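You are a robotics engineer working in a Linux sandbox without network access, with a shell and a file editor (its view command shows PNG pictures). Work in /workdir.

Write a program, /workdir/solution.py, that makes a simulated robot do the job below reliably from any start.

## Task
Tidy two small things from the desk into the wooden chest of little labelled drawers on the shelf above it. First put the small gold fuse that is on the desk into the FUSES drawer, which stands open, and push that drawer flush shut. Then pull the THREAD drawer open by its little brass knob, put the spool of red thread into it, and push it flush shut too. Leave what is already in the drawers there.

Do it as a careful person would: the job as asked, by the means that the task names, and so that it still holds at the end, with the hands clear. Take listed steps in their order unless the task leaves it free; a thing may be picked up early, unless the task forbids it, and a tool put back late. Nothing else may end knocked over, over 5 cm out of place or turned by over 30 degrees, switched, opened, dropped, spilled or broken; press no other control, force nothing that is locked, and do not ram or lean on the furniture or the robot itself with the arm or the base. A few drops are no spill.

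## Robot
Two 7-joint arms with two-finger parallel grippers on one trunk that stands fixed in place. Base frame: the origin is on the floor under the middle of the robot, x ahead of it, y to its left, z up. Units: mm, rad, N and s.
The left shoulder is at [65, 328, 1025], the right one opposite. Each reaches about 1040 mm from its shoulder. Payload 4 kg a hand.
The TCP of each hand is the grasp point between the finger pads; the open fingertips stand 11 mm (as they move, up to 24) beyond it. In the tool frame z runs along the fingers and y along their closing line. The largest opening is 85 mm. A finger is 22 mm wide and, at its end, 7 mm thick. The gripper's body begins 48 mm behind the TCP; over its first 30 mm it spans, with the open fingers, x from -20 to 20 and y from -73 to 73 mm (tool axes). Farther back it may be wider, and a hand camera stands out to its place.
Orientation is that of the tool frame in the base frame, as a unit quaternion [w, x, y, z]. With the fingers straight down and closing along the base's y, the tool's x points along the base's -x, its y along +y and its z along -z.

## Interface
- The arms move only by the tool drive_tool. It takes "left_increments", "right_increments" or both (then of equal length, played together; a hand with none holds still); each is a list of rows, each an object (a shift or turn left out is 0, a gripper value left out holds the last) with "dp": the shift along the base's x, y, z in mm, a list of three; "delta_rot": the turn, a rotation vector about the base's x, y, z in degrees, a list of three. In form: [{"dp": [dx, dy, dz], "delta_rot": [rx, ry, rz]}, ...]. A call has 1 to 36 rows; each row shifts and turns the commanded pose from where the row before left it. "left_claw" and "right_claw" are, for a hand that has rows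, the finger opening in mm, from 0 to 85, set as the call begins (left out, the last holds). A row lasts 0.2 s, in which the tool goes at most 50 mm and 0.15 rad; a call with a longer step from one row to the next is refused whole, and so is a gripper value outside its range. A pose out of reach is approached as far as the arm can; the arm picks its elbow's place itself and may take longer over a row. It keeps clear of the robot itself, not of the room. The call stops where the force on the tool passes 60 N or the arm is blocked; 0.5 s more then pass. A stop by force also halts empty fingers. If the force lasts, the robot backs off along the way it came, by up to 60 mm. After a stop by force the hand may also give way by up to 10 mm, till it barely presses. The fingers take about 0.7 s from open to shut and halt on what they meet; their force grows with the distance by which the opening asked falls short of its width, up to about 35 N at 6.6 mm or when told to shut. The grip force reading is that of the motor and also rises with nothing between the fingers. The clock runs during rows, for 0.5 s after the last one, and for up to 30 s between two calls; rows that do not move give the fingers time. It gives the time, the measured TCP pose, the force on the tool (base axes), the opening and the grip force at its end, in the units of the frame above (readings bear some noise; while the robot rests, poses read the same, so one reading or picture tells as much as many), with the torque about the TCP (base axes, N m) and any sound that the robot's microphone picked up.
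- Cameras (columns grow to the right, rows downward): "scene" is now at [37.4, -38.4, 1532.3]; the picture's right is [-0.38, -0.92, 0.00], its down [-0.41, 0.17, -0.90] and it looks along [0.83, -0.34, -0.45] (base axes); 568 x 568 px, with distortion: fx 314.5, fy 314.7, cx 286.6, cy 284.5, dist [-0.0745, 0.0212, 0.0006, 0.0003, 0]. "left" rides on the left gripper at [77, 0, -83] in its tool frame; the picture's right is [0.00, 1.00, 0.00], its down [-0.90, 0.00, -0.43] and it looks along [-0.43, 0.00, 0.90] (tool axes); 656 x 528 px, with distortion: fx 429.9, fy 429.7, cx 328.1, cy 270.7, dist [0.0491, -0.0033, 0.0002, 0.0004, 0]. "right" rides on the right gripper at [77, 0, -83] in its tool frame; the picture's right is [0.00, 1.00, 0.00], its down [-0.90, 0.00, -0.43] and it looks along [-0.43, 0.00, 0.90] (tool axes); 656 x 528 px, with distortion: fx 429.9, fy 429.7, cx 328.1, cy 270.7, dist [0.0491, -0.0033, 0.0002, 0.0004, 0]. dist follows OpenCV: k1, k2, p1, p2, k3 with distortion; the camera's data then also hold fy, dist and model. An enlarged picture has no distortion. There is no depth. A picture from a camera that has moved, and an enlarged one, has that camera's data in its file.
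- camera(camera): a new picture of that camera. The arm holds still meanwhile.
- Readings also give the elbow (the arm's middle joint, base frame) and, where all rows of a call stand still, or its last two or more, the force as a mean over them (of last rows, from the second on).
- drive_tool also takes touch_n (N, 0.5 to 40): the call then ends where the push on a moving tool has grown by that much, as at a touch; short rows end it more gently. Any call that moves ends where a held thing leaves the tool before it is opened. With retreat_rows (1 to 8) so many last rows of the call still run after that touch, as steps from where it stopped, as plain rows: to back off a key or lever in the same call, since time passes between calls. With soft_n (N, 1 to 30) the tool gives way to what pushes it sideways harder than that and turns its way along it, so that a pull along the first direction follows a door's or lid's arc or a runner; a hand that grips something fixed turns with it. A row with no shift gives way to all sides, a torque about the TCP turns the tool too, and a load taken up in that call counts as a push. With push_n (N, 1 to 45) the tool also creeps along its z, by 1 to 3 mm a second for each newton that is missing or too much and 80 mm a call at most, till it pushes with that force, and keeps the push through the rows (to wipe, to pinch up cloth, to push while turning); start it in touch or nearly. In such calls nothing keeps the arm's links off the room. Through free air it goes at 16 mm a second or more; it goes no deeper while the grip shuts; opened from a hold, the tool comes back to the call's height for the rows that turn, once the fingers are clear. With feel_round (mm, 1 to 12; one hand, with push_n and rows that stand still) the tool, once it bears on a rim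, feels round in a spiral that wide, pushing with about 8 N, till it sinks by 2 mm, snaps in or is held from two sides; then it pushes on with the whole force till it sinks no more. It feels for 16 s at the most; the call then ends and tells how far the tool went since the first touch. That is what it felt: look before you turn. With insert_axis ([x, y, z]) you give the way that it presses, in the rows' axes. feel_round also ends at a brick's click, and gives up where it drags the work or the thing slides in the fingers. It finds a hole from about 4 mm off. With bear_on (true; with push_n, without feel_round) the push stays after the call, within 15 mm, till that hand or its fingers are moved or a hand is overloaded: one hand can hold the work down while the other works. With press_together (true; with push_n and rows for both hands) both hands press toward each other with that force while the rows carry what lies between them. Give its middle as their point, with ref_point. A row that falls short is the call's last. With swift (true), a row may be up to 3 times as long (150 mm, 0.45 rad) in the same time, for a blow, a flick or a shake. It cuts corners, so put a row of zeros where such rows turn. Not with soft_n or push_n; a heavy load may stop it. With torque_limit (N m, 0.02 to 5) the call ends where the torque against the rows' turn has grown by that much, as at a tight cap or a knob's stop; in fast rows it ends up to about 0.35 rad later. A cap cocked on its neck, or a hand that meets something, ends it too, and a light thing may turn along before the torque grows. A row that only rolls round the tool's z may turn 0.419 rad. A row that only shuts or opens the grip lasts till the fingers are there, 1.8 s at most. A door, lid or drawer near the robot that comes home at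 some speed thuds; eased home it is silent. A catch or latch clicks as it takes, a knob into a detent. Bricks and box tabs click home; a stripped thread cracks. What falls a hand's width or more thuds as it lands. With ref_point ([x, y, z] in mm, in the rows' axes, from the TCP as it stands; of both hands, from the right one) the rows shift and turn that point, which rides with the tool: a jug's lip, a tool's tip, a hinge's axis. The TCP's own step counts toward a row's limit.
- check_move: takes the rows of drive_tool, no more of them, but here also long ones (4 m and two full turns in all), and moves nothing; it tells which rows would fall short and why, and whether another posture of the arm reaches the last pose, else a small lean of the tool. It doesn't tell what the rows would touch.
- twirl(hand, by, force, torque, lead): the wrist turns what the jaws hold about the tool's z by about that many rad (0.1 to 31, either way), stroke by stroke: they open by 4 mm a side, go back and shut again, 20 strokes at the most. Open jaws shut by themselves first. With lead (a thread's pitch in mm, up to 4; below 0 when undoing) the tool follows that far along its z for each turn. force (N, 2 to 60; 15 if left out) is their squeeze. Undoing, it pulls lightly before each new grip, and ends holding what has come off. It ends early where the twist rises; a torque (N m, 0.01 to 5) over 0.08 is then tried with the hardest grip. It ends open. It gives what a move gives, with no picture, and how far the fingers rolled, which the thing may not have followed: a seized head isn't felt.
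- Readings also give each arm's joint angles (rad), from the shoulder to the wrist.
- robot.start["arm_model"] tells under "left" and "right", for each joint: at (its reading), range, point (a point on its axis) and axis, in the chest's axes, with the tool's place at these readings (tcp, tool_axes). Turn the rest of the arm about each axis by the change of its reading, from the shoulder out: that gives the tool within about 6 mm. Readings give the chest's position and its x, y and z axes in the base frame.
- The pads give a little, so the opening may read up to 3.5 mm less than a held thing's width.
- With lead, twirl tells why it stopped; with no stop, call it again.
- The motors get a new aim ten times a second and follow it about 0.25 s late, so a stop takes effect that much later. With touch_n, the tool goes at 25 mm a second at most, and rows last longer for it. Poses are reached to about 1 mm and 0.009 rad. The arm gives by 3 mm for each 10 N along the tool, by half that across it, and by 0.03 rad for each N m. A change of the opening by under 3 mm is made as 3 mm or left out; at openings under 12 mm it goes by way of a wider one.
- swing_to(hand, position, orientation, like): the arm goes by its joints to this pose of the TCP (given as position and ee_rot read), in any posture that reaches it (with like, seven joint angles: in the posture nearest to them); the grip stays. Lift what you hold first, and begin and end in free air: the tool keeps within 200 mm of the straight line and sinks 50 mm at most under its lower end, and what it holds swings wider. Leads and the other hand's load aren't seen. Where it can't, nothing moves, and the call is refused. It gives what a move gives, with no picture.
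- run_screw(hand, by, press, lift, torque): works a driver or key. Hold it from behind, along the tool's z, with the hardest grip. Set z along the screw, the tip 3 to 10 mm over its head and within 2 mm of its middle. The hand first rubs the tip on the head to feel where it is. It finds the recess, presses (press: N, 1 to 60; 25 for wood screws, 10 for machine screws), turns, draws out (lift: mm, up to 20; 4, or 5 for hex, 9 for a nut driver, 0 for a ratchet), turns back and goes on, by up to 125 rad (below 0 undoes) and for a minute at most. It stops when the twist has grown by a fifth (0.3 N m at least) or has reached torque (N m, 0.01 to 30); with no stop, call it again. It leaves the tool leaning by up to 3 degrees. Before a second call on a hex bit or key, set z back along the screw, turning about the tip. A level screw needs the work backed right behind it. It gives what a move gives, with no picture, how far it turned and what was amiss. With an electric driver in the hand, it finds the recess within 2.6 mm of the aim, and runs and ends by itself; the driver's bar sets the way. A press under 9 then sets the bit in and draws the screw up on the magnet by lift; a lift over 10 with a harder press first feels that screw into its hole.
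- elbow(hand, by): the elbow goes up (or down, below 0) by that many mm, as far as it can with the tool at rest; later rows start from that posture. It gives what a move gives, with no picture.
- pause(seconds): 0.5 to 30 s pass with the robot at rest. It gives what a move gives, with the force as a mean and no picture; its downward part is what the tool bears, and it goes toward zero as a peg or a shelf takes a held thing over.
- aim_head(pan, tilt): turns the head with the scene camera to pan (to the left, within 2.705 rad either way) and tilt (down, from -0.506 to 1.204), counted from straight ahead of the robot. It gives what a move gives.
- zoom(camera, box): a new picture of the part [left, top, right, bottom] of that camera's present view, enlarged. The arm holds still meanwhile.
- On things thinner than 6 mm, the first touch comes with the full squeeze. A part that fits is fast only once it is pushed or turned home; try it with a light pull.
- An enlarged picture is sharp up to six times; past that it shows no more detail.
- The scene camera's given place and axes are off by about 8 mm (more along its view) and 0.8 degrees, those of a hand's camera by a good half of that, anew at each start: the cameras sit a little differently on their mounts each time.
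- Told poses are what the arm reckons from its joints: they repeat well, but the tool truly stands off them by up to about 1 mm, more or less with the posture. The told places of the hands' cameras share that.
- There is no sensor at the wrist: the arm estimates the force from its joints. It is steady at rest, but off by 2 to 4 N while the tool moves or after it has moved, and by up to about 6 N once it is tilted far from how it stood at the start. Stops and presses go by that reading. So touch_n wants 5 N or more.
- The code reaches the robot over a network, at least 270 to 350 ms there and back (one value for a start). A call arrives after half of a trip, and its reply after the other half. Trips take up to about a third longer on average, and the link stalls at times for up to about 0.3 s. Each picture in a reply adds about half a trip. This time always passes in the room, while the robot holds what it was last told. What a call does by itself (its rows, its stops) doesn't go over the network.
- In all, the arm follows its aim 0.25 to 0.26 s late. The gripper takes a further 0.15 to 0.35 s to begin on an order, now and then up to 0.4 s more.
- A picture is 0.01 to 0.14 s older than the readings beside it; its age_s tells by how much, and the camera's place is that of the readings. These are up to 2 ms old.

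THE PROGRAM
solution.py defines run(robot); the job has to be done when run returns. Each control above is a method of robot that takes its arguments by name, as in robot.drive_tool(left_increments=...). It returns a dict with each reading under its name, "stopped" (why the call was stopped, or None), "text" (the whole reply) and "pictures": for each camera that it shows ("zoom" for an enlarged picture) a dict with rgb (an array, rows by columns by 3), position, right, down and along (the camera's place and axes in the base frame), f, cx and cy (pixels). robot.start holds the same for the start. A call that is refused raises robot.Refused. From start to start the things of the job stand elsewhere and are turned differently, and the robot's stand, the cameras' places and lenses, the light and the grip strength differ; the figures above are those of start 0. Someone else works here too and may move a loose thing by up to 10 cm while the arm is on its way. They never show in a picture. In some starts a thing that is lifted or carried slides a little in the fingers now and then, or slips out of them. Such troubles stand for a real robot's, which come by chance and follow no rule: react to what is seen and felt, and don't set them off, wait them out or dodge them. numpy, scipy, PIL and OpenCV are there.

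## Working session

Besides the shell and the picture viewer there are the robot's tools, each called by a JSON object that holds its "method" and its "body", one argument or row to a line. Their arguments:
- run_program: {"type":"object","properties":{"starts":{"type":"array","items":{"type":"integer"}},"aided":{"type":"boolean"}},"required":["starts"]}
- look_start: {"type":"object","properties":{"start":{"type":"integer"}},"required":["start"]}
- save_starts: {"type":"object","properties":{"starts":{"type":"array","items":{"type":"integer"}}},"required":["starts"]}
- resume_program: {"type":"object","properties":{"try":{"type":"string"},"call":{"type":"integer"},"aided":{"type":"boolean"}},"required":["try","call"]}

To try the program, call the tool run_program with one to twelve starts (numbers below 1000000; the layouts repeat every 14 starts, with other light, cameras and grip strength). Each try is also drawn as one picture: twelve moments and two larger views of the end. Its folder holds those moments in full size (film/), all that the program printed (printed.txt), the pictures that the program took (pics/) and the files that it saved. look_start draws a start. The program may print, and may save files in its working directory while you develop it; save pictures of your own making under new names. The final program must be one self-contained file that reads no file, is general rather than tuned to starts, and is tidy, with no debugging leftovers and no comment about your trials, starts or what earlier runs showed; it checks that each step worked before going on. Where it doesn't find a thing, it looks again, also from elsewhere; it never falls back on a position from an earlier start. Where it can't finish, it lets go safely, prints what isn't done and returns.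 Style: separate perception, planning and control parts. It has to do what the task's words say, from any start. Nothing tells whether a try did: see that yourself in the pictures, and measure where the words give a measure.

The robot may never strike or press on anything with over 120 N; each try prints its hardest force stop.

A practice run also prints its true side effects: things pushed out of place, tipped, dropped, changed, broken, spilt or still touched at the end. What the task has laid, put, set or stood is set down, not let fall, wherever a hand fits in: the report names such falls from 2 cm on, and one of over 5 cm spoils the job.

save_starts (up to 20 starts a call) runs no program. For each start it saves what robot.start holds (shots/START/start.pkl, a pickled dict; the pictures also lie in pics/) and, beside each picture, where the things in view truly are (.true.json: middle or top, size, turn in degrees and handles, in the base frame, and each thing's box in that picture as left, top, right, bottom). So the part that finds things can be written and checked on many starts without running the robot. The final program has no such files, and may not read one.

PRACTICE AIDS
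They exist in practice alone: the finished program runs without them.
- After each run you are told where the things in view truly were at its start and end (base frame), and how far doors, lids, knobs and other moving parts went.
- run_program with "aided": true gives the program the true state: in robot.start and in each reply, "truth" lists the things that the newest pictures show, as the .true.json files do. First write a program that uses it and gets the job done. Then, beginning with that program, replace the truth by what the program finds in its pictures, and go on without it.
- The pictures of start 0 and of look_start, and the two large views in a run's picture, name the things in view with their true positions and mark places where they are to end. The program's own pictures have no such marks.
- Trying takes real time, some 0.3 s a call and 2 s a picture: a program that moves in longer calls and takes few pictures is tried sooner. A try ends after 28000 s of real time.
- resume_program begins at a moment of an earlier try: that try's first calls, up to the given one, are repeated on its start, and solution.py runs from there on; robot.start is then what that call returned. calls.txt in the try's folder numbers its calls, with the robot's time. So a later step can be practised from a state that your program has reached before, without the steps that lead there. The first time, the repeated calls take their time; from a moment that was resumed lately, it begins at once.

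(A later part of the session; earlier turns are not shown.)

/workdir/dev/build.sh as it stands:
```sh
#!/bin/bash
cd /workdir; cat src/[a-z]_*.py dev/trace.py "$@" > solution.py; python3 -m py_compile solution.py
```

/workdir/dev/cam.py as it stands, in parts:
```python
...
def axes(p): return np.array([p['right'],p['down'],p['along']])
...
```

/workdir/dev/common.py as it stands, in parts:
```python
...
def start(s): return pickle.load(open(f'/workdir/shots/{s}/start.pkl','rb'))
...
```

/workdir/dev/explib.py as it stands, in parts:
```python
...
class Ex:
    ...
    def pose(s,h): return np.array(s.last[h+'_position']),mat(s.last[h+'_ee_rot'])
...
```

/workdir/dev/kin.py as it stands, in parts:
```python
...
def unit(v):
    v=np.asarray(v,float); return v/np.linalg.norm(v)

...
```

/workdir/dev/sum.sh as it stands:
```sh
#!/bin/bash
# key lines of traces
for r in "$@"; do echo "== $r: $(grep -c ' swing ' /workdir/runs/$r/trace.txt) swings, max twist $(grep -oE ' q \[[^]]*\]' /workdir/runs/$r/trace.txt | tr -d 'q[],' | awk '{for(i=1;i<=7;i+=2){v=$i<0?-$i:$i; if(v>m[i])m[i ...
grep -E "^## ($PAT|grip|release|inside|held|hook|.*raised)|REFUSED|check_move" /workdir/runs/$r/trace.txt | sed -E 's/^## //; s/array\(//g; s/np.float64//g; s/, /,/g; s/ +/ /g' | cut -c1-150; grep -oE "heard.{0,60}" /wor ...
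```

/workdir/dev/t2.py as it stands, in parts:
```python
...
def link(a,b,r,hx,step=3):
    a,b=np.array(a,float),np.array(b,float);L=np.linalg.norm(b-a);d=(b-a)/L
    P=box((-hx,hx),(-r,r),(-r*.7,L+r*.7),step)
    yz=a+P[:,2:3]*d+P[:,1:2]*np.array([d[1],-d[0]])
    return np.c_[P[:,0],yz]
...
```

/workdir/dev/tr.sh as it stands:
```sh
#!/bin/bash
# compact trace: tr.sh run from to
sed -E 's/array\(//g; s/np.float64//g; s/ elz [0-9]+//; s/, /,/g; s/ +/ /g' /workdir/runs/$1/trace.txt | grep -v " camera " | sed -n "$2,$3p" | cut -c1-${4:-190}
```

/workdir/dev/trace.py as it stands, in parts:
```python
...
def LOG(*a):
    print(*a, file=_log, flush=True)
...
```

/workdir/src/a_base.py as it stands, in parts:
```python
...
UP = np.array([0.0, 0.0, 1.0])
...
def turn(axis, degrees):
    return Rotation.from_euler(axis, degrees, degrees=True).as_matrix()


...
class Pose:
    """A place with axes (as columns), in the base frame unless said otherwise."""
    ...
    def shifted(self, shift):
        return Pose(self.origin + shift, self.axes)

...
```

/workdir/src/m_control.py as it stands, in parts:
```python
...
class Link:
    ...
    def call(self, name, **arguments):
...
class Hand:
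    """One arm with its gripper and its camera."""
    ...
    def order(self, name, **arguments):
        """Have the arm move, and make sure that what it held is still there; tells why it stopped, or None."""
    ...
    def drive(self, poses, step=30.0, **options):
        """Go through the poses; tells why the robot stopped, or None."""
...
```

View /workdir/runs/015_start10/film.png

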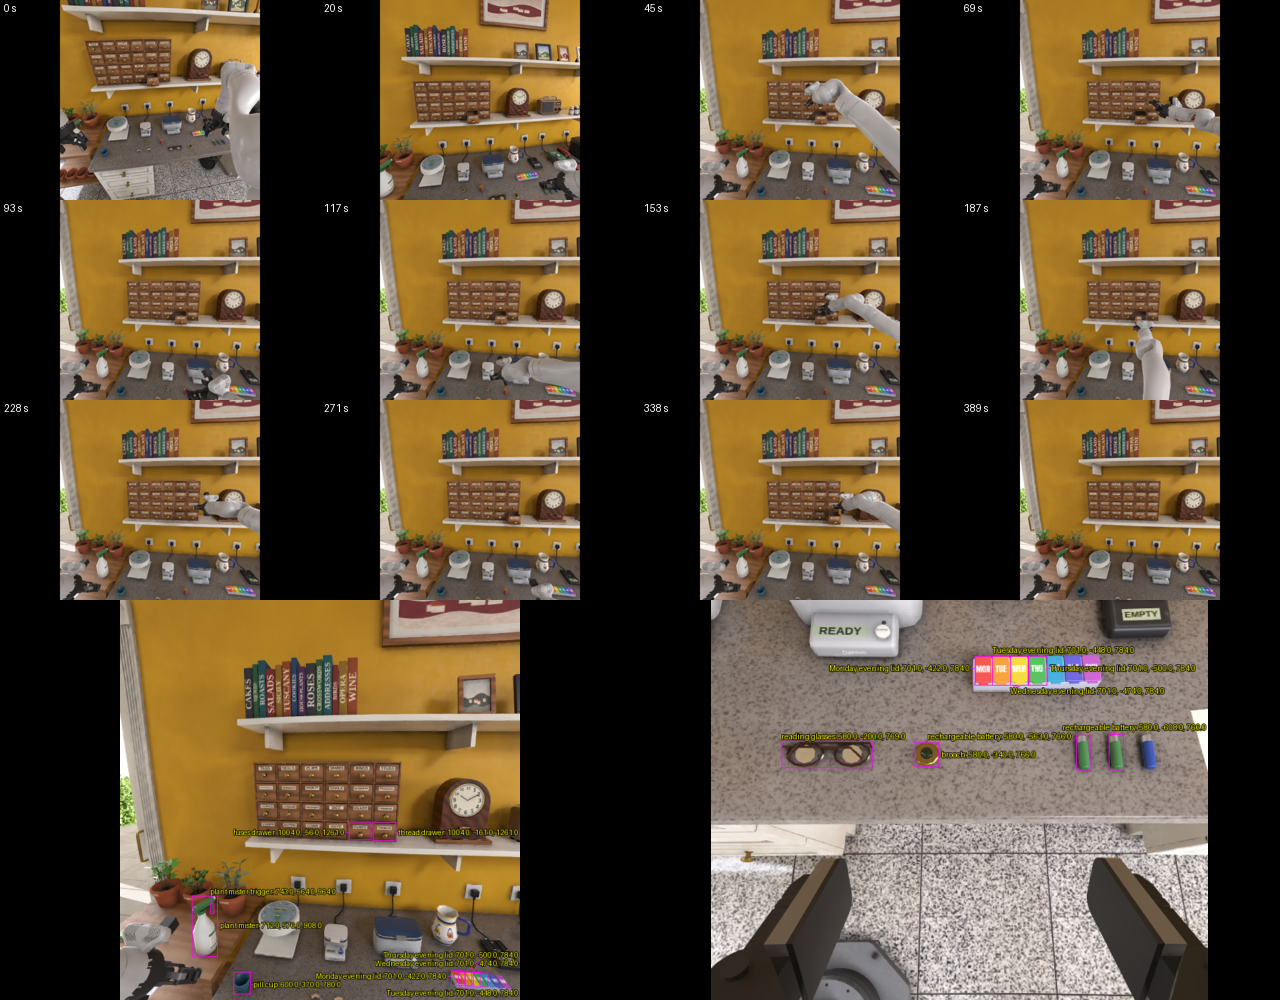

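```bash
cd /workdir && for r in 015_start6 015_start10 015_start12 015_start13 015_start30 015_start35; do echo == $r; grep -E "^## (fit 1|survey|cal)" runs/$r/trace.txt | sed -E 's/array\(//g; s/np.float64//g; s/, /,/g; s/ +/ /g' | cut -c1-150; done; dev/tr.sh 015_start35 95 135
```

```text
== 015_start6
## cal right [ 1.6 0.2 -0.3] 0.02 [1.17,-3.01,2.67,0.03,0.13,-0.35]
## survey fuse [ 785.1 -208.5 750. ] z 759.75 ('free',1.0,1.0,'err',[ 0.1, 0.3,-0.2]))
## fit 1 [ 768.2 -219.8 773.8] 0.9 [-0.8 0.2 -0.2]
## survey spool [ 503. -458.7 759.8] z 760.25 ('free',1.0,1.0,'err',[-0.2, 0.6, 0.2]))
## fit 1 [ 502.2 -458.5 782.2] 0.92 [-0.8 0.5 0.2]
== 015_start10
## cal right [ 1.8 0.2 -0.7] 0.02 [-4.44,2.32,1.38,-0.43,0.1,0.14]
## survey fuse [677. 41. 750.] z 760.25 ('free',1.0,1.0,'err',[0.2,0.7,0.2]))
## fit 1 [670.5 37.4 774.2] 0.86 [-0.5 0.4 0.2]
## survey spool [656.7 -94.3 760.2] z 760.5 ('free',1.0,1.0,'err',[0.2,0.2,0.5]))
## fit 1 [656.8 -94.2 782.5] 0.9 [-0.2 0.8 0.5]
== 015_start12
## cal left [-1.3 0.8 1.7] -0.05 [3.48,-3.5,-0.63,0.47,0.73,-0.17]
## survey fuse [699.1 430.9 750. ] z 759.5 ('free',1.0,1.0,'err',[ 0.5,-0.7,-0.5]))
## fit 1 [694.6 427.4 773.5] 0.84 [ 0.6 -1.6 -0.5]
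## survey spool [711.8 282.1 759.5] z 759.0 ('free',0.92,1.0,'err',[ 1.2,-1.1,-1. ]))
## fit 1 [712.4 280.5 781. ] 0.91 [ 1.4 -1.5 -1. ]
== 015_start13
## cal left [ 1. -0.9 -0.9] 0.09 [2.37,1.51,3.23,-0.45,-0.05,0.54]
## survey fuse [775. 461.5 750. ] z 760.5 ('free',1.0,1.0,'err',[0.2,0.8,0.5]))
## fit 1 [769.2 462.7 774.5] 0.85 [0.2 0.7 0.5]
## survey spool [713.7 315.4 760.5] z 760.25 ('free',0.77,1.0,'err',[0.6,1.2,0.2]))
## fit 1 [714.8 315.8 782.2] 0.92 [0.8 0.8 0.2]
== 015_start30
## cal right [ 0.9 0.1 -1.2] 0.02 [-1.75,-0.22,2.39,-0.09,0.16,0.31]
## survey fuse [ 655.6 -237.1 750. ] z 760.25 ('free',1.0,1.0,'err',[1.1,1. ,0.2]))
## fit 1 [ 652.7 -238.3 774.2] 0.86 [0.7 0.7 0.2]
## survey spool [ 603.9 -599.4 760.2] z 759.75 ('free',1.0,1.0,'err',[ 2.4, 0.2,-0.2]))
## fit 1 [ 603.5 -600.2 781.8] 0.87 [ 1.5 -0.2 -0.2]
== 015_start35
## cal right [-0.4 -0.5 0.5] 0.01 [-0.29,2.3,5.47,-0.06,0.16,-0.11]
## survey fuse [ 671. -143.9 750. ] z 761.5 ('free',1.0,1.0,'err',[ 0.8,-0.9, 1.5]))
## fit 1 [ 665.4 -146.3 775.5] 0.85 [ 0.4 -0.3 1.5]
## survey spool [ 601.9 -592.3 761.5] z 760.25 ('free',0.85,1.0,'err',[-0.1,-1. , 0.2]))
## fit 1 [ 601. -593.1 782.2] 0.96 [-1. -1.1 0.2]
98 swing r 0 t 262.9 [497.2,-439.8,989.0] F [-1.4,0.8,0.6] op 84.8 q [0.1,0.2,-0.1,2.3,-1.7,-0.7,1.0] dq 1.80 off 0.05 dt 6.8
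100 swing r 0 t 267.1 [586.2,-518.9,978.6] F [0.2,0.4,1.6] op 84.8 q [-0.2,0.4,-0.1,1.9,-2.1,-0.5,1.7] dq 0.70 off 0.05 dt 4.2
102 swing r 0 t 272.8 [496.7,-592.4,979.1] F [0.0,-1.1,1.9] op 84.8 q [-0.6,0.2,-0.0,2.1,-0.8,0.1,0.9] dq 1.39 off 0.07 dt 5.7
# find [([602.0,-593.0],0.49,''),([602.0,-593.0],0.46,'')]
# find [([601.0,-593.0],0.71,''),([602.0,-593.0],0.71,'')]
## fit 4 [ 601.9 -593. 782.2] 0.88 [-0.1 -1. 0.2]
## survey spool [ 601.9 -592.3 761.5] z 760.25 ('free',0.85,1.0,'err',[-0.1,-1. , 0.2]))
## locate done; cpu 28
104 swing r 0 t 280.1 [448.5,-695.5,977.7] F [-0.7,-0.1,0.8] op 84.8 q [-1.0,0.4,0.0,1.9,-1.0,0.6,1.7] dq 0.80 off 0.01 dt 7.3
106 swing r 0 t 284.1 [397.4,-769.2,968.4] F [-0.7,0.5,1.5] op 84.8 q [-1.4,0.7,0.0,1.7,-1.2,1.3,2.3] dq 0.67 off 0.01 dt 4.0
109 drive r 18 t 291.6 [702.8,-342.4,968.6] F [-2.1,-0.2,2.7] op 84.8 q [0.7,1.2,1.0,0.9,-3.0,-1.4,1.5] 
112 drive r 5 t 295.3 [649.8,-415.1,977.5] F [-1.3,-0.2,2.4] op 84.8 q [0.5,0.6,0.6,1.5,-2.7,-0.8,1.7] 
114 swing r 0 t 301.1 [602.6,-584.6,1005.4] F [-1.6,1.1,1.4] op 84.8 q [-0.1,0.7,-0.1,1.3,-2.3,-1.3,1.3] dq 0.63 off 0.02 dt 5.8
## grip spool head -47 pitch 46 / 42.0 op 38 clear 3.5 cost 60 True
116 drive r 1 {'right_claw': 38.0} t 303.2 [602.5,-584.3,1005.0] F [-2.2,0.3,1.7] op 38.4 q [-0.1,0.7,-0.1,1.3,-2.3,-1.3,1.3] 
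117 drive r 28 {'touch_n': 7.0} t 309.6 [602.1,-585.1,870.4] F [-1.6,-0.7,1.6] op 38.4 q [-0.1,0.9,-0.1,1.4,-2.2,-1.1,1.0] 
## fit 1 [ 601. -593.1 782.2] 0.96 [-1. -1.1 0.2]
119 drive r 1 t 311.4 [601.5,-584.2,870.7] F [-0.8,-1.0,1.8] op 38.4 q [-0.1,0.9,-0.1,1.4,-2.2,-1.1,1.0] 
120 drive r 12 {'touch_n': 7.0} t 314.7 [601.4,-583.7,815.0] F [-0.6,-0.2,2.4] op 38.4 q [-0.1,0.9,-0.0,1.5,-2.1,-1.0,0.9] 
121 drive r 1 {'right_claw': 0.0} t 316.1 [601.2,-583.8,814.9] F [-0.7,-0.2,2.7] op 29.7 q [-0.1,0.9,-0.0,1.5,-2.1,-1.0,0.9] 
122 drive r 16 t 320.3 [601.1,-584.0,1005.1] F [-2.4,0.6,1.7] op 29.7 q [-0.1,0.7,-0.1,1.3,-2.3,-1.3,1.3] 
## pick_up done; cpu 34
123 swing r 0 t 323.7 [530.9,-514.0,1153.5] F [-1.7,0.1,2.2] op 29.7 q [-0.0,0.4,-0.1,1.3,-2.3,-1.6,1.4] dq 0.28 off 0.05 dt 3.4
124 swing r 0 t 330.1 [473.2,-559.8,1319.3] F [-0.1,-0.5,0.7] op 29.7 q [-0.0,-0.1,0.4,1.4,-3.0,-1.1,3.0] dq 1.63 off 0.01 dt 6.4
125 swing r 0 t 334.8 [454.4,-574.4,1374.0] F [-1.2,0.3,-0.1] op 29.7 q [1.5,-0.7,0.8,1.1,-2.2,-1.7,2.9] dq 1.82 off 0.51 dt 4.7
126 swing r 0 t 336.5 [454.1,-574.6,1374.0] F [-1.2,0.7,-0.1] op 29.7 q [1.5,-0.7,0.8,1.1,-2.2,-1.7,2.9] dq 0.51 off 0.49 dt 1.7
127 check_move right hand would fall short: row 1 (row 1: joint 7 at its end (1 is at the shoulder); short by 34.0 mm and 0.0 rad; another posture of the arm reaches the last 
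128 swing r 0 t 343.9 [454.4,-569.8,1374.2] F [-0.6,1.3,2.1] op 29.7 q [-0.3,-0.1,0.0,1.2,-2.8,-1.3,2.7] dq 1.81 off 0.08 dt 7.4
130 drive r 10 t 347.2 [552.2,-667.8,1374.6] F [-0.5,0.1,1.8] op 29.7 q [-0.5,0.2,-0.1,0.9,-2.9,-1.2,2.9] 
131 drive r 34 {'touch_n': 7.0} t 354.9 [551.9,-668.2,1323.5] F [-1.5,-0.5,1.6] op 29.7 q [-0.8,0.2,-0.4,1.1,-2.8,-1.1,2.7] 
## release spool at [ 53.9 -21.5 2.9] fall 29.9 pitch 42 yaw 0
132 drive r 1 {'right_claw': 35.0} t 356.4 [552.8,-667.3,1323.4] F [1.3,-0.3,0.3] op 35.3 q [-0.8,0.2,-0.4,1.1,-2.8,-1.1,2.7] 
133 drive r 5 t 358.2 [552.6,-667.7,1373.6] F [0.2,-0.3,2.1] op 35.3 q [-0.7,0.2,-0.4,0.8,-2.7,-1.3,2.8] 
134 drive r 10 t 361.1 [453.1,-569.8,1374.9] F [-0.9,-1.0,0.2] op 35.3 q [-0.8,-0.1,-0.4,1.2,-2.9,-1.3,2.8] 
## put_in done; cpu 38
135 drive r 1 {'right_claw': 85.0} t 363.2 [452.8,-569.8,1375.4] F [-1.2,-1.3,1.2] op 85.1 q [-0.8,-0.1,-0.4,1.2,-2.9,-1.3,2.8] 
136 swing r 0 t 366.4 [522.9,-625.8,1336.5] F [-1.0,-1.4,2.5] op 85.1 q [-0.4,-0.0,0.1,1.4,-3.1,-0.9,3.0] dq 0.60 off 0.15 dt 3.2
## inside THREAD [('thread',[52.0,-19.0,-28.0],0),('thread',[36.0,11.0,-28.0],0),('thread',[91.0,-13.0,-28.0],0)]
## inside changed 884
138 drive r 1 {'right_claw': 0.0} t 369.2 [522.9,-625.5,1336.7] F [-1.0,-1.3,2.5] op 0.0 q [-0.4,-0.0,0.1,1.4,-3.1,-0.9,3.0] 
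140 drive r 1 t 371.1 [517.3,-611.5,1336.9] F [0.3,-0.3,1.0] op 0.0 q [-0.4,-0.0,0.1,1.4,-3.0,-0.9,3.0] 
```

```bash
cd /workdir && ls runs/005_start9 runs/006_start9 runs/012_start9; grep -l "left the tool" -r runs | head; grep -h -B12 -A3 "left the tool" -r runs --include=*.txt | cut -c1-220 | head -60
```

```text
runs/005_start9:
calls.txt
film.png
printed.txt
solution.py

runs/006_start9:
calls.txt
film.png
printed.txt
solution.py

runs/012_start9:
calls.txt
film.png
meta.pkl
printed.txt
solution.py
trace.txt
runs/005_start9/printed.txt
line 98.4 None [723.0, -60.1, 1262.4] q [0.25, 0.421, -0.585, 1.436, 1.642, 0.82, -1.625] F [-0.8, 1.4, -2.5] op 45.2 0.2 el [225.0, -294.1, 1409.9] []
line 100.1 None [735.6, -62.4, 1359.6] q [0.276, 0.552, -0.791, 0.744, 1.183, 1.189, -0.82] F [-2.2, 1.4, -0.3] op 45.2 0.1 el [269.8, -278.0, 1386.2] []
line 102.1 None [824.7, -59.7, 1349.9] q [0.421, 0.81, -0.737, 0.234, 1.194, 1.206, -0.539] F [-1.8, 1.3, -1.9] op 45.2 0.1 el [337.9, -213.1, 1318.0] []
in {'name': 'thread spool', 'centre': [854.0, -49.0, 1261.0], 'size': [30.0, 29.0, 44.0], 'yaw': -90.0, 'tilt': 0, 'foot_top_z': [1239.0, 1283.0]}
in {'name': 'thread spool', 'centre': [909.0, -73.0, 1261.0], 'size': [30.0, 29.0, 44.0], 'yaw': -90.0, 'tilt': 0, 'foot_top_z': [1239.0, 1283.0]}
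line 105.7 None [656.0, -61.3, 1349.6] q [0.253, 0.428, -0.826, 0.874, 1.065, 1.306, -0.855] F [-2.7, 2.0, 0.5] op 45.2 0.2 el [227.1, -294.9, 1410.0] []
line 109.8 None [604.9, -61.1, 1001.1] q [0.173, 0.536, -0.738, 1.728, 1.293, 0.846, -1.6] F [-1.0, 1.1, -0.6] op 45.2 0.1 el [269.1, -300.9, 1389.0] []
line 112.5 None [576.7, -4.9, 975.7] q [-0.028, 0.56, -0.857, 1.859, 1.384, 0.429, -1.208] F [-2.2, 2.4, 0.5] op 50.0 0.1 el [278.8, -343.9, 1383.9] []
thread spool [611.  17. 782.]
line 114.9 None [604.6, 13.8, 861.7] q [0.077, 0.833, -0.754, 1.862, 2.016, 0.485, -1.745] F [0.4, 2.2, -0.7] op 50.0 0.0 el [368.0, -313.0, 1311.1] []
line 118.3 None [605.0, 13.0, 810.7] q [0.068, 0.97, -0.784, 1.874, 2.206, 0.59, -1.859] F [-2.2, 1.8, -0.8] op 50.0 0.0 el [403.9, -313.9, 1266.1] []
claw 121.0 None [604.8, 13.0, 810.6] q [0.068, 0.97, -0.784, 1.876, 2.206, 0.59, -1.859] F [-2.3, 2.5, -1.2] op 28.8 24.7 el [403.9, -313.9, 1266.1] []
line 123.2 stopped in row 5 (right hand): the held thing left the tool; the commanded pose is now the measured one [605.0, 12.4, 873.1] q [0.086, 0.798, -0.738, 1.854, 1.944, 0.463, -1.686] F [-2.5, 2.6, -1.8] op 0.0 20.
[{'name': 'thread spool', 'centre': [635.0, 47.0, 774.0], 'size': [30.0, 29.0, 44.0], 'yaw': 141.0, 'tilt': 90, 'foot_top_z': [754.0, 795.0]}]
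pitch 22 yaw 17.776878355511386
line 126.7 None [668.4, -129.9, 932.7] q [-0.127, 0.641, -0.672, 1.817, 1.555, 0.365, -1.375] F [-3.1, 3.1, -1.6] op 0.0 20.1 el [305.9, -367.8, 1364.0] []
```

```bash
cd /workdir && cat > dev/slip.py <<'EOF'
SLIPS = {"fuse": 2, "spool": 2}; RNG = []
def _rng(link):
    if not RNG: RNG.append(np.random.default_rng(int(link.start["pictures"]["scene"]["f"] * 1000) + SEED))
    return RNG[0]
SEED = 0
def _drop(self):
    h = self.hold; self.hold = None
    self.link.call("drive_tool", **{f"{self.side}_increments": [{}], f"{self.side}_claw": 42.0})
    self.link.call("drive_tool", **{f"{self.side}_increments": [{}], f"{self.side}_claw": 0.0})
    self.hold = h; LOG("## FAKE slip", h.kind.name, self.pose.origin)
    self.order("pause", seconds=0.5)
def _rise(self, pose, f=Hand.rise_to):
    if self.hold is not None and SLIPS[self.hold.kind.name] > 0 and self.pose.origin[2] < 900:
        SLIPS[self.hold.kind.name] -= 1; r = _rng(self.link); p = self.pose.shifted(45 * UP)
        self.drive([p], step=12.0)
        up = abs((p.axes @ self.hold.pose.axes)[2, 2]) > 0.7
        if up:
            q = Pose(p.origin, turn("z", r.uniform(-35, 35)) @ Rotation.from_rotvec(UP * 0 + np.radians(r.uniform(35, 45)) * unit(np.cross(UP, p.axes[:, 2]))).as_matrix() @ p.axes @ turn("z", r.uniform(-30, 30)))
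            self.drive([q], touch_n=9.0)
        _drop(self)
    f(self, pose)
Hand.rise_to = _rise
EOF
dev/build.sh dev/slip.py
```

```text
(no output)
```

{"method": "run_program", "body": {
  "starts": [38,37,40],
  "aided": true
}}

```text
start 38: the program ran to its end; ended at 255 s after 91 calls; force stops 0; side effects: hearing aid was pushed out of place; picture: runs/016_start38/film.png
truly, at the start (base frame, mm): plug fuse middle [671.0, 37.0, 774.0], turned -146.0 degrees; fuses drawer middle [894.0, -56.0, 1261.0], slid to 110.0 (shut 0.0, open 115.0); thread drawer middle [1004.0, -161.0, 1261.0], slid to 0.0 (shut 0.0, open 115.0); thread spool middle [657.0, -95.0, 782.0], turned 131.0 degrees; pill cup middle [600.0, 370.0, 780.0], turned -90.0 degrees; brooch middle [580.0, -340.0, 766.0], turned -90.0 degrees; reading glasses middle [580.0, -200.0, 769.0], turned -90.0 degrees
truly, at the end (base frame, mm): plug fuse middle [599.0, 47.0, 773.0], turned -90.0 degrees; fuses drawer middle [894.0, -56.0, 1261.0], slid to 110.0 (shut 0.0, open 115.0); thread drawer middle [1004.0, -161.0, 1261.0], slid to 0.0 (shut 0.0, open 115.0); thread spool middle [657.0, -95.0, 782.0], turned 131.0 degrees; pill cup middle [600.0, 370.0, 780.0], turned -90.0 degrees; brooch middle [580.0, -340.0, 766.0], turned -90.0 degrees; rechargeable battery middle [580.0, -563.0, 766.0], turned -90.0 degrees; plant mister trigger middle [743.0, 564.0, 964.0], turned to -0.0 degrees (shut 0.0, open 24.0); plant mister middle [712.0, 576.0, 908.0], turned 70.0 degrees; reading glasses middle [580.0, -200.0, 769.0], turned -90.0 degrees; rechargeable battery middle [580.0, -608.0, 766.0], turned -90.0 degrees; Monday evening lid middle [701.0, -422.0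, 784.0], turned to -0.0 degrees (shut 0.0, open 125.0); Tuesday evening lid middle [701.0, -448.0, 784.0], turned to -0.0 degrees (shut 0.0, open 125.0); Wednesday evening lid middle [701.0, -474.0, 784.0], turned to -0.0 degrees (shut 0.0, open 125.0); Thursday evening lid middle [701.0, -500.0, 784.0], turned to -0.0 degrees (shut 0.0, open 125.0)
truly, parts that move: fuses drawer slides from 0 (shut) to 115 (open) mm: 110 at the start, 110 to 110 on the way, 110 at the end; thread drawer slides from 0 (shut) to 115 (open) mm: 0 at the start, 0 to 0 on the way, 0 at the end; plant mister trigger turns from 0 (shut) to 24 (open) degrees: -0 at the start, -0 to -0 on the way, -0 at the end; Monday evening lid turns from 0 (shut) to 125 (open) degrees: -0 at the start, -0 to -0 on the way, -0 at the end; Tuesday evening lid turns from 0 (shut) to 125 (open) degrees: -0 at the start, -0 to -0 on the way, -0 at the end; Wednesday evening lid turns from 0 (shut) to 125 (open) degrees: -0 at the start, -0 to -0 on the way, -0 at the end; chalk drawer slides from 0 (shut) to 115 (open) mm: 0 at the start, 0 to 0 on the way, 0 at the end; magnets drawer slides from 0 (shut) to 115 (open) mm: 0 at the start, 0 to 0 on the way, 0 at the end
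Trying again: the fuse slipped from the fingers.
Stopped: the right hand fell 5 mm short. Not done: put the fuse into the FUSES drawer; push the FUSES drawer shut; pull the THREAD drawer open and put the spool into it; push the THREAD drawer shut.

start 37: the program ran to its end; ended at 761 s after 269 calls; force stops 0; side effects: none; picture: runs/016_start37/film.png
truly, at the start (base frame, mm): plug fuse middle [641.0, 100.0, 774.0], turned -98.0 degrees; fuses drawer middle [894.0, 44.0, 1261.0], slid to 110.0 (shut 0.0, open 115.0); thread drawer middle [1004.0, -61.0, 1261.0], slid to 0.0 (shut 0.0, open 115.0); thread spool middle [611.0, 17.0, 782.0], turned 112.0 degrees; brooch middle [580.0, -240.0, 766.0], turned -90.0 degrees; rechargeable battery middle [580.0, -463.0, 766.0], turned -90.0 degrees; pill cup middle [600.0, 470.0, 780.0], turned -90.0 degrees
truly, at the end (base frame, mm): plug fuse middle [978.0, 48.0, 1253.0], turned -1.0 degrees; fuses drawer middle [1004.0, 44.0, 1261.0], slid to -0.0 (shut 0.0, open 115.0); thread drawer middle [1004.0, -61.0, 1261.0], slid to -0.0 (shut 0.0, open 115.0); rechargeable battery middle [580.0, -463.0, 766.0], turned -90.0 degrees; pill cup middle [600.0, 470.0, 780.0], turned -90.0 degrees; rechargeable battery middle [580.0, -508.0, 766.0], turned -90.0 degrees; brooch middle [580.0, -240.0, 766.0], turned -90.0 degrees; rechargeable battery middle [580.0, -553.0, 766.0], turned -90.0 degrees; left hearing aid middle [596.0, 201.0, 765.0], turned -90.0 degrees; Thursday evening lid middle [701.0, -400.0, 784.0], turned to -0.0 degrees (shut 0.0, open 125.0); Wednesday evening lid middle [701.0, -374.0, 784.0], turned to -0.0 degrees (shut 0.0, open 125.0); Friday evening lid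 middle [701.0, -426.0, 784.0], turned to -0.0 degrees (shut 0.0, open 125.0); Tuesday evening lid middle [701.0, -348.0, 784.0], turned to -0.0 degrees (shut 0.0, open 125.0); Saturday evening lid middle [701.0, -452.0, 784.0], turned to -0.0 degrees (shut 0.0, open 125.0); Monday evening lid middle [701.0, -322.0, 784.0], turned to -0.0 degrees (shut 0.0, open 125.0); Sunday evening lid middle [701.0, -478.0, 784.0], turned to -0.0 degrees (shut 0.0, open 125.0)
truly, parts that move: fuses drawer slides from 0 (shut) to 115 (open) mm: 110 at the start, -0 to 110.2 on the way, -0 at the end; thread drawer slides from 0 (shut) to 115 (open) mm: 0 at the start, 0 to 109.8 on the way, -0 at the end; Thursday evening lid turns from 0 (shut) to 125 (open) degrees: -0 at the start, -0 to -0 on the way, -0 at the end; Wednesday evening lid turns from 0 (shut) to 125 (open) degrees: -0 at the start, -0 to -0 on the way, -0 at the end; Friday evening lid turns from 0 (shut) to 125 (open) degrees: -0 at the start, -0 to -0 on the way, -0 at the end; Tuesday evening lid turns from 0 (shut) to 125 (open) degrees: -0 at the start, -0 to -0 on the way, -0 at the end; Saturday evening lid turns from 0 (shut) to 125 (open) degrees: -0 at the start, -0 to -0 on the way, -0 at the end; Monday evening lid turns from 0 (shut) to 125 (open) degrees: -0 at the start, -0 to -0 on the way, -0 at the end
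Trying again: the fuse slipped from the fingers.
Trying again: the fuse slipped from the fingers.
Trying again: the spool slipped from the fingers.
Trying again: the spool slipped from the fingers.
The fuse and the spool are in their drawers, and both drawers are shut.

start 40: the program ran to its end; ended at 817 s after 310 calls; force stops 0; side effects: none; picture: runs/016_start40/film.png
truly, at the start (base frame, mm): plug fuse middle [694.0, 429.0, 774.0], turned 100.0 degrees; fuses drawer middle [894.0, 244.0, 1261.0], slid to 110.0 (shut 0.0, open 115.0); thread drawer middle [1004.0, 139.0, 1261.0], slid to 0.0 (shut 0.0, open 115.0); thread spool middle [711.0, 282.0, 782.0], turned -93.0 degrees; rechargeable battery middle [580.0, -353.0, 766.0], turned -90.0 degrees; rechargeable battery middle [580.0, -308.0, 766.0], turned -90.0 degrees; rechargeable battery middle [580.0, -263.0, 766.0], turned -90.0 degrees; right hearing aid middle [596.0, 321.0, 765.0], turned -90.0 degrees; left hearing aid middle [596.0, 401.0, 765.0], turned -90.0 degrees; shopping list middle [580.0, -480.0, 761.0], its own corners [[506.0, -436.0, 760.0], [515.0, -536.0, 761.0], [654.0, -524.0, 760.0], [645.0, -424.0, 760.0]], 100% lying open
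truly, at the end (base frame, mm): plug fuse middle [987.0, 257.0, 1253.0], turned -24.0 degrees; fuses drawer middle [1004.0, 244.0, 1261.0], slid to -0.0 (shut 0.0, open 115.0); thread drawer middle [1004.0, 139.0, 1261.0], slid to -0.0 (shut 0.0, open 115.0); thread spool middle [985.0, 122.0, 1261.0], turned 152.0 degrees; rechargeable battery middle [580.0, -353.0, 766.0], turned -90.0 degrees; rechargeable battery middle [580.0, -308.0, 766.0], turned -90.0 degrees; left hearing aid middle [597.0, 400.0, 765.0], turned -86.0 degrees; shopping list middle [580.0, -480.0, 761.0], its own corners [[506.0, -436.0, 760.0], [515.0, -536.0, 761.0], [654.0, -524.0, 760.0], [645.0, -424.0, 760.0]], 100% lying open; right hearing aid middle [596.0, 321.0, 765.0], turned -90.0 degrees; rechargeable battery middle [580.0, -263.0, 766.0], turned -90.0 degrees; paid stamp middle [560.0, -620.0, 794.0], turned -90.0 degrees
truly, parts that move: fuses drawer slides from 0 (shut) to 115 (open) mm: 110 at the start, -0 to 110.1 on the way, -0 at the end; thread drawer slides from 0 (shut) to 115 (open) mm: 0 at the start, 0 to 107.8 on the way, -0 at the end; chalk drawer slides from 0 (shut) to 115 (open) mm: 0 at the start, 0 to 0 on the way, 0 at the end; magnets drawer slides from 0 (shut) to 115 (open) mm: 0 at the start, 0 to 0 on the way, 0 at the end; spares drawer slides from 0 (shut) to 115 (open) mm: 0 at the start, 0 to 0 on the way, 0 at the end; rings drawer slides from 0 (shut) to 115 (open) mm: 0 at the start, 0 to 0 on the way, 0 at the end; dice drawer slides from 0 (shut) to 115 (open) mm: 0 at the start, 0 to 0 on the way, 0 at the end; beads drawer slides from 0 (shut) to 115 (open) mm: 0 at the start, 0 to 0 on the way, 0 at the end
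Trying again: the fuse slipped from the fingers.
Trying again: the fuse slipped from the fingers.
Trying again: the spool slipped from the fingers.
Trying again: the spool slipped from the fingers.
The fuse and the spool are in their drawers, and both drawers are shut.
```

```bash
cd /workdir; dev/tr.sh 016_start38 42 100 170
```

```text
47 drive r 1 t 137.9 [657.8,36.0,853.0] F [0.0,-2.6,0.2] op 36.8 q [0.8,0.9,-0.0,1.7,-1.3,-0.7,0.7] 
48 drive r 12 {'touch_n': 7.0} t 141.1 [658.0,36.0,796.6] F [0.8,-2.5,1.2] op 36.8 q [0.8,1.0,-0.0,1.7,-1.2,-0.7,0.5] 
49 drive r 1 {'right_claw': 0.0} t 142.9 [658.0,35.9,797.0] F [0.2,-3.5,1.7] op 22.0 q [0.8,1.0,-0.0,1.7,-1.2,-0.7,0.5] 
50 drive r 4 t 144.4 [657.7,35.9,841.9] F [0.3,-2.7,-0.9] op 22.0 q [0.8,0.9,0.0,1.7,-1.3,-0.7,0.6] 
51 drive r 7 {'touch_n': 9.0} t 147.1 [657.3,36.1,841.6] F [0.0,-0.2,0.5] op 22.0 q [0.4,1.1,-0.6,0.9,-2.3,-1.2,2.2] 
52 drive r 1 {'right_claw': 42.0} t 148.4 [657.6,35.6,841.8] F [0.5,0.0,1.0] op 42.3 q [0.4,1.1,-0.6,0.9,-2.3,-1.2,2.2] 
53 drive r 1 {'right_claw': 0.0} t 150.0 [657.6,35.6,841.8] F [0.6,-0.3,0.9] op 0.0 q [0.4,1.1,-0.6,0.9,-2.3,-1.2,2.2] 
## FAKE slip fuse [657.6 35.6 841.8]
54 pause {'seconds': 0.5}
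55 drive r 13 t 154.7 [657.7,36.0,987.7] F [0.3,-2.6,-0.6] op 0.0 q [0.6,0.7,-0.3,1.6,-1.6,-0.8,1.2] 
## pick_up raised Missed the fuse slipped from the fingers
56 drive r 1 {'right_claw': 85.0} t 156.7 [657.7,36.4,987.4] F [0.3,-2.5,-0.5] op 85.0 q [0.7,0.7,-0.3,1.6,-1.6,-0.8,1.2] 
57 swing r 0 t 160.0 [478.9,-58.6,988.7] F [0.9,-1.5,1.4] op 85.0 q [0.7,0.2,-0.0,2.3,-0.8,-0.4,0.6] dq 0.80 off 0.02 dt 3.3
59 swing r 0 t 164.6 [473.4,49.9,987.8] F [0.3,-1.8,0.8] op 85.0 q [1.0,0.4,-0.1,1.9,-1.9,-0.8,1.2] dq 1.05 off 0.05 dt 4.6
61 swing r 0 t 168.2 [590.6,69.4,977.2] F [0.1,-1.7,0.3] op 85.0 q [0.8,0.6,-0.1,1.5,-2.2,-0.7,1.8] dq 0.67 off 0.07 dt 3.6
63 swing r 0 t 176.8 [591.7,-46.1,977.2] F [0.9,-0.9,1.3] op 85.0 q [0.5,0.4,0.0,1.9,0.2,0.2,-0.3] dq 2.45 off 0.01 dt 8.6
# find [([597.0,46.0],0.51,'L'),([597.0,46.0],0.51,'L'),([780.0,73.0],0.05,'L')]
# find [([598.0,46.0],0.55,'L'),([598.0,46.0],0.55,'L'),([766.0,65.0],0.08,'')]
## fit 4 [744.2 -5.3 774.8] 0.0 L [145.2 -52.3 1.8]
## fit 4 [597.5 46.3 774.8] 0.74 L [-1.5 -0.7 1.8]
65 swing r 0 t 183.4 [400.5,-62.4,987.7] F [1.3,-1.4,1.1] op 85.0 q [0.9,0.0,0.0,2.3,1.1,0.3,-1.4] dq 1.13 off 0.07 dt 6.6
67 swing r 0 t 193.6 [403.6,-33.6,987.6] F [0.9,-1.3,0.9] op 85.0 q [0.9,0.1,-0.1,2.2,-1.9,-0.4,1.4] dq 2.95 off 0.01 dt 10.2
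68 swing r 0 t 195.7 [411.9,55.0,988.4] F [0.5,-2.3,-0.1] op 85.0 q [1.2,0.4,-0.1,2.0,-1.9,-0.8,1.1] dq 0.38 off 0.04 dt 2.1
70 swing r 0 t 197.6 [441.7,60.3,985.5] F [0.2,-2.3,-0.3] op 85.0 q [1.1,0.4,-0.1,1.9,-1.9,-0.8,1.2] dq 0.13 off 0.04 dt 1.9
71 swing r 0 t 204.7 [528.9,78.2,977.8] F [0.1,-1.5,1.2] op 85.0 q [1.4,0.6,0.7,1.7,0.2,0.5,-0.9] dq 2.14 off 0.03 dt 7.1
73 swing r 0 t 208.1 [533.6,-37.2,977.7] F [1.5,-0.8,0.9] op 85.0 q [0.6,0.3,0.1,2.0,0.4,0.2,-0.5] dq 0.78 off 0.04 dt 3.4
# find [([596.0,47.0],0.52,'L'),([596.0,47.0],0.52,'L'),([439.0,84.0],0.09,'L')]
# find [([597.0,47.0],0.52,'L'),([597.0,47.0],0.52,'L')]
## fit 4 [597. 46.9 774.2] 0.75 L [-2. -0.1 1.2]
## survey fuse [657.6 35.6 760.2] z 760.25 ('free',1.0,'lying','err',[-2. ,-0.1, 1.2]))
## locate done; cpu 20
75 swing r 0 t 214.5 [547.0,-61.7,977.3] F [0.8,-1.1,0.9] op 85.0 q [0.4,0.3,-0.1,2.0,-0.2,0.1,0.3] dq 0.85 off 0.04 dt 6.4
76 swing r 0 t 217.6 [586.8,-136.6,977.5] F [0.7,-1.3,1.4] op 85.0 q [-0.4,0.5,-0.7,1.9,-0.3,0.3,0.9] dq 0.79 off 0.02 dt 3.1
78 swing r 0 t 226.2 [593.9,-158.1,974.9] F [1.4,-1.0,2.1] op 85.0 q [0.0,0.4,0.0,1.9,1.9,-0.6,-1.3] dq 2.18 off 0.02 dt 8.6
79 swing r 0 t 228.6 [614.4,-222.9,968.5] F [0.5,-1.0,2.7] op 85.0 q [-0.3,0.7,0.0,1.8,1.8,-1.1,-0.7] dq 0.52 off 0.02 dt 2.4
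81 swing r 0 t 232.0 [528.0,-130.7,962.3] F [2.1,-2.3,2.4] op 85.0 q [0.1,0.3,-0.0,2.3,1.1,-0.5,-0.7] dq 0.64 off 0.04 dt 3.4
82 swing r 0 t 241.6 [324.2,-37.6,957.1] F [2.0,-1.7,0.7] op 85.0 q [1.1,0.1,-0.2,2.4,-1.9,-0.6,1.1] dq 2.99 off 0.11 dt 9.6
84 swing_to REFUSED swing_to was refused: it found no way there; nothing moved
86 drive r 12 t 246.2 [443.4,291.0,958.3] F [1.2,-12.5,-4.8] op 85.0 q [1.3,1.0,-0.1,0.9,-2.1,-1.3,1.4] 
87 drive r 1 t 247.2 [442.7,291.9,960.3] F [2.8,-18.0,-7.8] op 85.0 q [1.3,1.0,-0.1,0.9,-2.1,-1.3,1.4] 
## choose_grip raised Trouble the right hand fell 5 mm short
88 swing_to REFUSED swing_to was refused: it found no way there; nothing moved
90 drive r 24 t 253.9 [385.0,-383.1,1097.7] F [0.2,-0.6,0.2] op 85.0 q [1.0,-0.7,0.5,2.3,-2.3,-0.9,2.4] 
91 drive r 1 t 254.9 [391.0,-389.5,1090.1] F [-0.2,-0.8,0.4] op 85.0 q [1.0,-0.7,0.6,2.3,-2.3,-0.9,2.4] 
```

```bash
cd /workdir && PAT='survey|FAKE|set_down|fit 1' dev/sum.sh 016_start37 016_start40
```

```text
== 016_start37: 81 swings, max twist 1.6 1.4 3.0 2.8
inside FUSES []
survey fuse [645.6 97.3 750. ] z 760.0 ('free',1.0,1.0,'err',[ 0.5,-0.7, 0. ]))
grip fuse head -21 pitch 29 / 21.0 op 37 clear 14.1 cost 3 True
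fit 1 [641.8 99.4 774. ] 0.83 [ 0.8 -0.6 0. ]
FAKE slip fuse [627.1 103.7 841.2]
pick_up raised Missed the fuse slipped from the fingers
66 swing_to REFUSED swing_to was refused: it found no way there; nothing moved
survey fuse [627.1 103.7 760. ] z 760.25 ('free',1.0,'lying','err',[ 0.5,-0.3, 1.2]))
grip fuse head 173 pitch 77 / 21.0 op 44 clear 12.4 cost 4 True
fit 1 [532.2 130.6 774.2] 0.78 L [ 2.2 -0.4 1.2]
FAKE slip fuse [548.4 128.8 835.2]
pick_up raised Missed the fuse slipped from the fingers
survey fuse [548.4 128.8 760.2] z 760.0 ('free',1.0,'lying','err',[0.2,0. ,1. ]))
grip fuse head 176 pitch 80 / 21.0 op 44 clear 13.9 cost 4 True
fit 1 [533.7 131. 774. ] 0.82 L [ 1.7 -0. 1. ]
release fuse at [60. 3.9 5. ] fall 39.2 pitch 18 yaw -12
inside FUSES [('plug f',[50.0,4.0,-37.0],0)]
inside changed 506
inside THREAD [('thread',[37.0,12.0,-28.0],0),('thread',[92.0,-12.0,-28.0],0)]
survey spool [611. 17.4 760. ] z 760.25 ('free',1.0,1.0,'err',[ 0.1,-0.1, 0.2]))
grip spool head -4 pitch 23 / 15.0 op 46 clear 13.3 cost 14 True
fit 1 [611.4 16.9 782.2] 0.91 [ 0.4 -0.1 0.2]
FAKE slip spool [593.5 18.9 851.8]
pick_up raised Missed the spool slipped from the fingers
survey spool [593.5 18.9 760.2] z 760.25 ('free',1.0,1.0,'err',[-0.3,-0.3, 0.2]))
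grip spool head 22 pitch 23 / 15.0 op 46 clear 13.0 cost 13 True
fit 1 [588.1 38.1 782.2] 0.92 [0.1 0.1 0.2]
FAKE slip spool [572.2 32.1 851.2]
pick_up raised Missed the spool slipped from the fingers
survey spool [572.2 32.1 760.2] z 760.5 ('free',1.0,'lying','err',[-0.7,-0.7, 1.5]))
grip spool head 17 pitch 75 / 15.0 op 46 clear 22.6 cost 7 True
fit 1 [585.3 38.3 775.5] 0.88 L [-1.7 -0.7 1.5]
240 swing_to REFUSED swing_to was refused: it found no way there; nothing moved
release spool at [ 55. -19.1 12.5] fall 40.5 pitch 15 yaw 36
inside THREAD [('thread',[50.0,-14.0,-28.0],180),('thread',[36.0,14.0,-28.0],0),('thread',[92.0,-12.0,-28.0],0)]
inside changed 815
heard: thud
== 016_start40: 83 swings, max twist 3.1 1.7 3.0 3.1
16 check_move left hand would fall short: row 1 (row 1: joint 7 at its end (1 is at the shoulder); short by 43.0 mm and 0.227 rad; another posture of 
18 check_move left hand would fall short: row 1 (row 1: joint 7 at its end (1 is at the shoulder); short by 43.0 mm and 0.227 rad; another posture of 
19 check_move left hand would fall short: row 1 (row 1: joint 7 at its end (1 is at the shoulder); short by 4.0 mm and 0.035 rad; another posture of t
21 check_move left hand would fall short: row 1 (row 1: joint 7 at its end (1 is at the shoulder); short by 20.0 mm and 0.14 rad; another posture of t
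inside FUSES []
survey fuse [699.9 427.2 750. ] z 760.75 ('free',1.0,1.0,'err',[ 0.9,-0.3, 0.8]))
grip fuse head 9 pitch 31 / 27.0 op 37 clear 14.3 cost 1 True
fit 1 [694.3 428.6 774.8] 0.85 [ 0.3 -0.4 0.8]
FAKE slip fuse [678.5 425.5 842.2]
pick_up raised Missed the fuse slipped from the fingers
survey fuse [678.5 425.5 760.8] z 760.75 ('free',1.0,1.0,'err',[ 0.8,-0. , 0.8]))
grip fuse head 9 pitch 31 / 27.0 op 37 clear 15.1 cost 1 True
fit 1 [649.5 419.8 774.8] 0.86 [ 0.5 -0.2 0.8]
FAKE slip fuse [634.4 416.5 841.8]
pick_up raised Missed the fuse slipped from the fingers
survey fuse [634.4 416.5 760.8] z 759.75 ('free',0.56,1.0,'err',[ 1.5,-0.1,-0.2]))
111 check_move left hand would fall short: row 1 (row 1: joint 1,6 at its end (1 is at the shoulder); short by 209.0 mm and 0.524 rad; another posture
114 check_move left hand would fall short: row 1 (row 1: joint 1 at its end (1 is at the shoulder); short by 159.0 mm and 0.768 rad; another posture o
117 check_move left hand would fall short: row 1 (row 1: joint 1 at its end (1 is at the shoulder); short by 159.0 mm and 0.768 rad; another posture o
120 check_move left hand would fall short: row 1 (row 1: joint 1 at its end (1 is at the shoulder); short by 195.0 mm and 0.803 rad; another posture o
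121 check_move left hand would fall short: row 1 (row 1: joint 1 at its end (1 is at the shoulder); short by 173.0 mm and 0.576 rad; another posture o
122 check_move left hand would fall short: row 1 (row 1: joint 1 at its end (1 is at the shoulder); short by 60.0 mm and 0.0 rad; another posture of t
123 check_move left hand would fall short: row 1 (row 1: joint 1 at its end (1 is at the shoulder); short by 72.0 mm and 0.279 rad; another posture of
126 check_move left hand would fall short: row 1 (row 1: joint 1 at its end (1 is at the shoulder); short by 157.0 mm and 0.524 rad; another posture o
127 check_move left hand would fall short: row 1 (row 1: joint 1,6 at its end (1 is at the shoulder); short by 148.0 mm and 0.559 rad; another posture
130 check_move left hand would fall short: row 1 (row 1: joint 1,6 at its end (1 is at the shoulder); short by 148.0 mm and 0.559 rad; another posture
131 check_move left hand would fall short: row 1 (row 1: joint 1,6 at its end (1 is at the shoulder); short by 67.0 mm and 0.227 rad; another posture 
134 check_move left hand would fall short: row 1 (row 1: joint 1,6 at its end (1 is at the shoulder); short by 95.0 mm and 0.262 rad; another posture 
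grip fuse head 56 pitch 31 / 27.0 op 37 clear 18.3 cost 3 True
fit 1 [503.6 394.1 773.8] 0.85 [ 0.6 -0.9 -0.2]
release fuse at [57.6 7.4 -3.7] fall 31.4 pitch 27 yaw 0
153 check_move left hand would fall short: row 1 (row 1: joint 7 at its end (1 is at the shoulder); short by 8.0 mm and 0.035 rad; another posture of 
155 check_move left hand would fall short: row 1 (row 1: joint 7 at its end (1 is at the shoulder); short by 5.0 mm and 0.017 rad; another posture of 
157 check_move left hand would fall short: row 1 (row 1: joint 7 at its end (1 is at the shoulder); short by 8.0 mm and 0.052 rad; another posture of 
160 check_move left hand would fall short: row 1 (row 1: joint 7 at its end (1 is at the shoulder); short by 22.0 mm and 0.0 rad; another posture of t
inside FUSES [('plug f',[60.0,13.0,-37.0],0)]
inside changed 4567
inside THREAD [('thread',[37.0,12.0,-29.0],0),('thread',[93.0,-12.0,-29.0],0)]
survey spool [713.1 281.6 759.8] z 760.5 ('free',0.98,1.0,'err',[ 0.9,-0.5, 0.5]))
grip spool head 8 pitch 22 / 18.0 op 46 clear 11.3 cost 9 True
fit 1 [711.5 281.5 782.5] 0.88 [ 0.5 -0.5 0.5]
FAKE slip spool [695.9 280. 848.8]
pick_up raised Missed the spool slipped from the fingers
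survey spool [695.9 280. 760.5] z 760.25 ('free',0.84,'lying','err',[-0.2,-1.2, 1.2]))
grip spool head 67 pitch 72 / 18.0 op 46 clear 17.7 cost 4 True
fit 1 [710.9 293.6 775.2] 0.89 L [-0.1 -1.4 1.2]
FAKE slip spool [704.1 277.4 834.8]
pick_up raised Missed the spool slipped from the fingers
survey spool [704.1 277.4 760.2] z 760.75 ('free',1.0,'lying','err',[-0.3,-0.1, 1.8]))
grip spool head 47 pitch 72 / 18.0 op 46 clear 11.3 cost 8 True
fit 1 [686.2 282.9 775.8] 0.86 L [-0.8 -1.1 1.8]
282 swing_to REFUSED swing_to was refused: it found no way there; nothing moved
release spool at [ 56.5 -20.2 11.8] fall 39.8 pitch 18 yaw -6
inside THREAD [('thread',[59.0,-17.0,-29.0],180),('thread',[37.0,12.0,-29.0],0),('thread',[93.0,-12.0,-29.0],0)]
inside changed 1030
heard: thud
```

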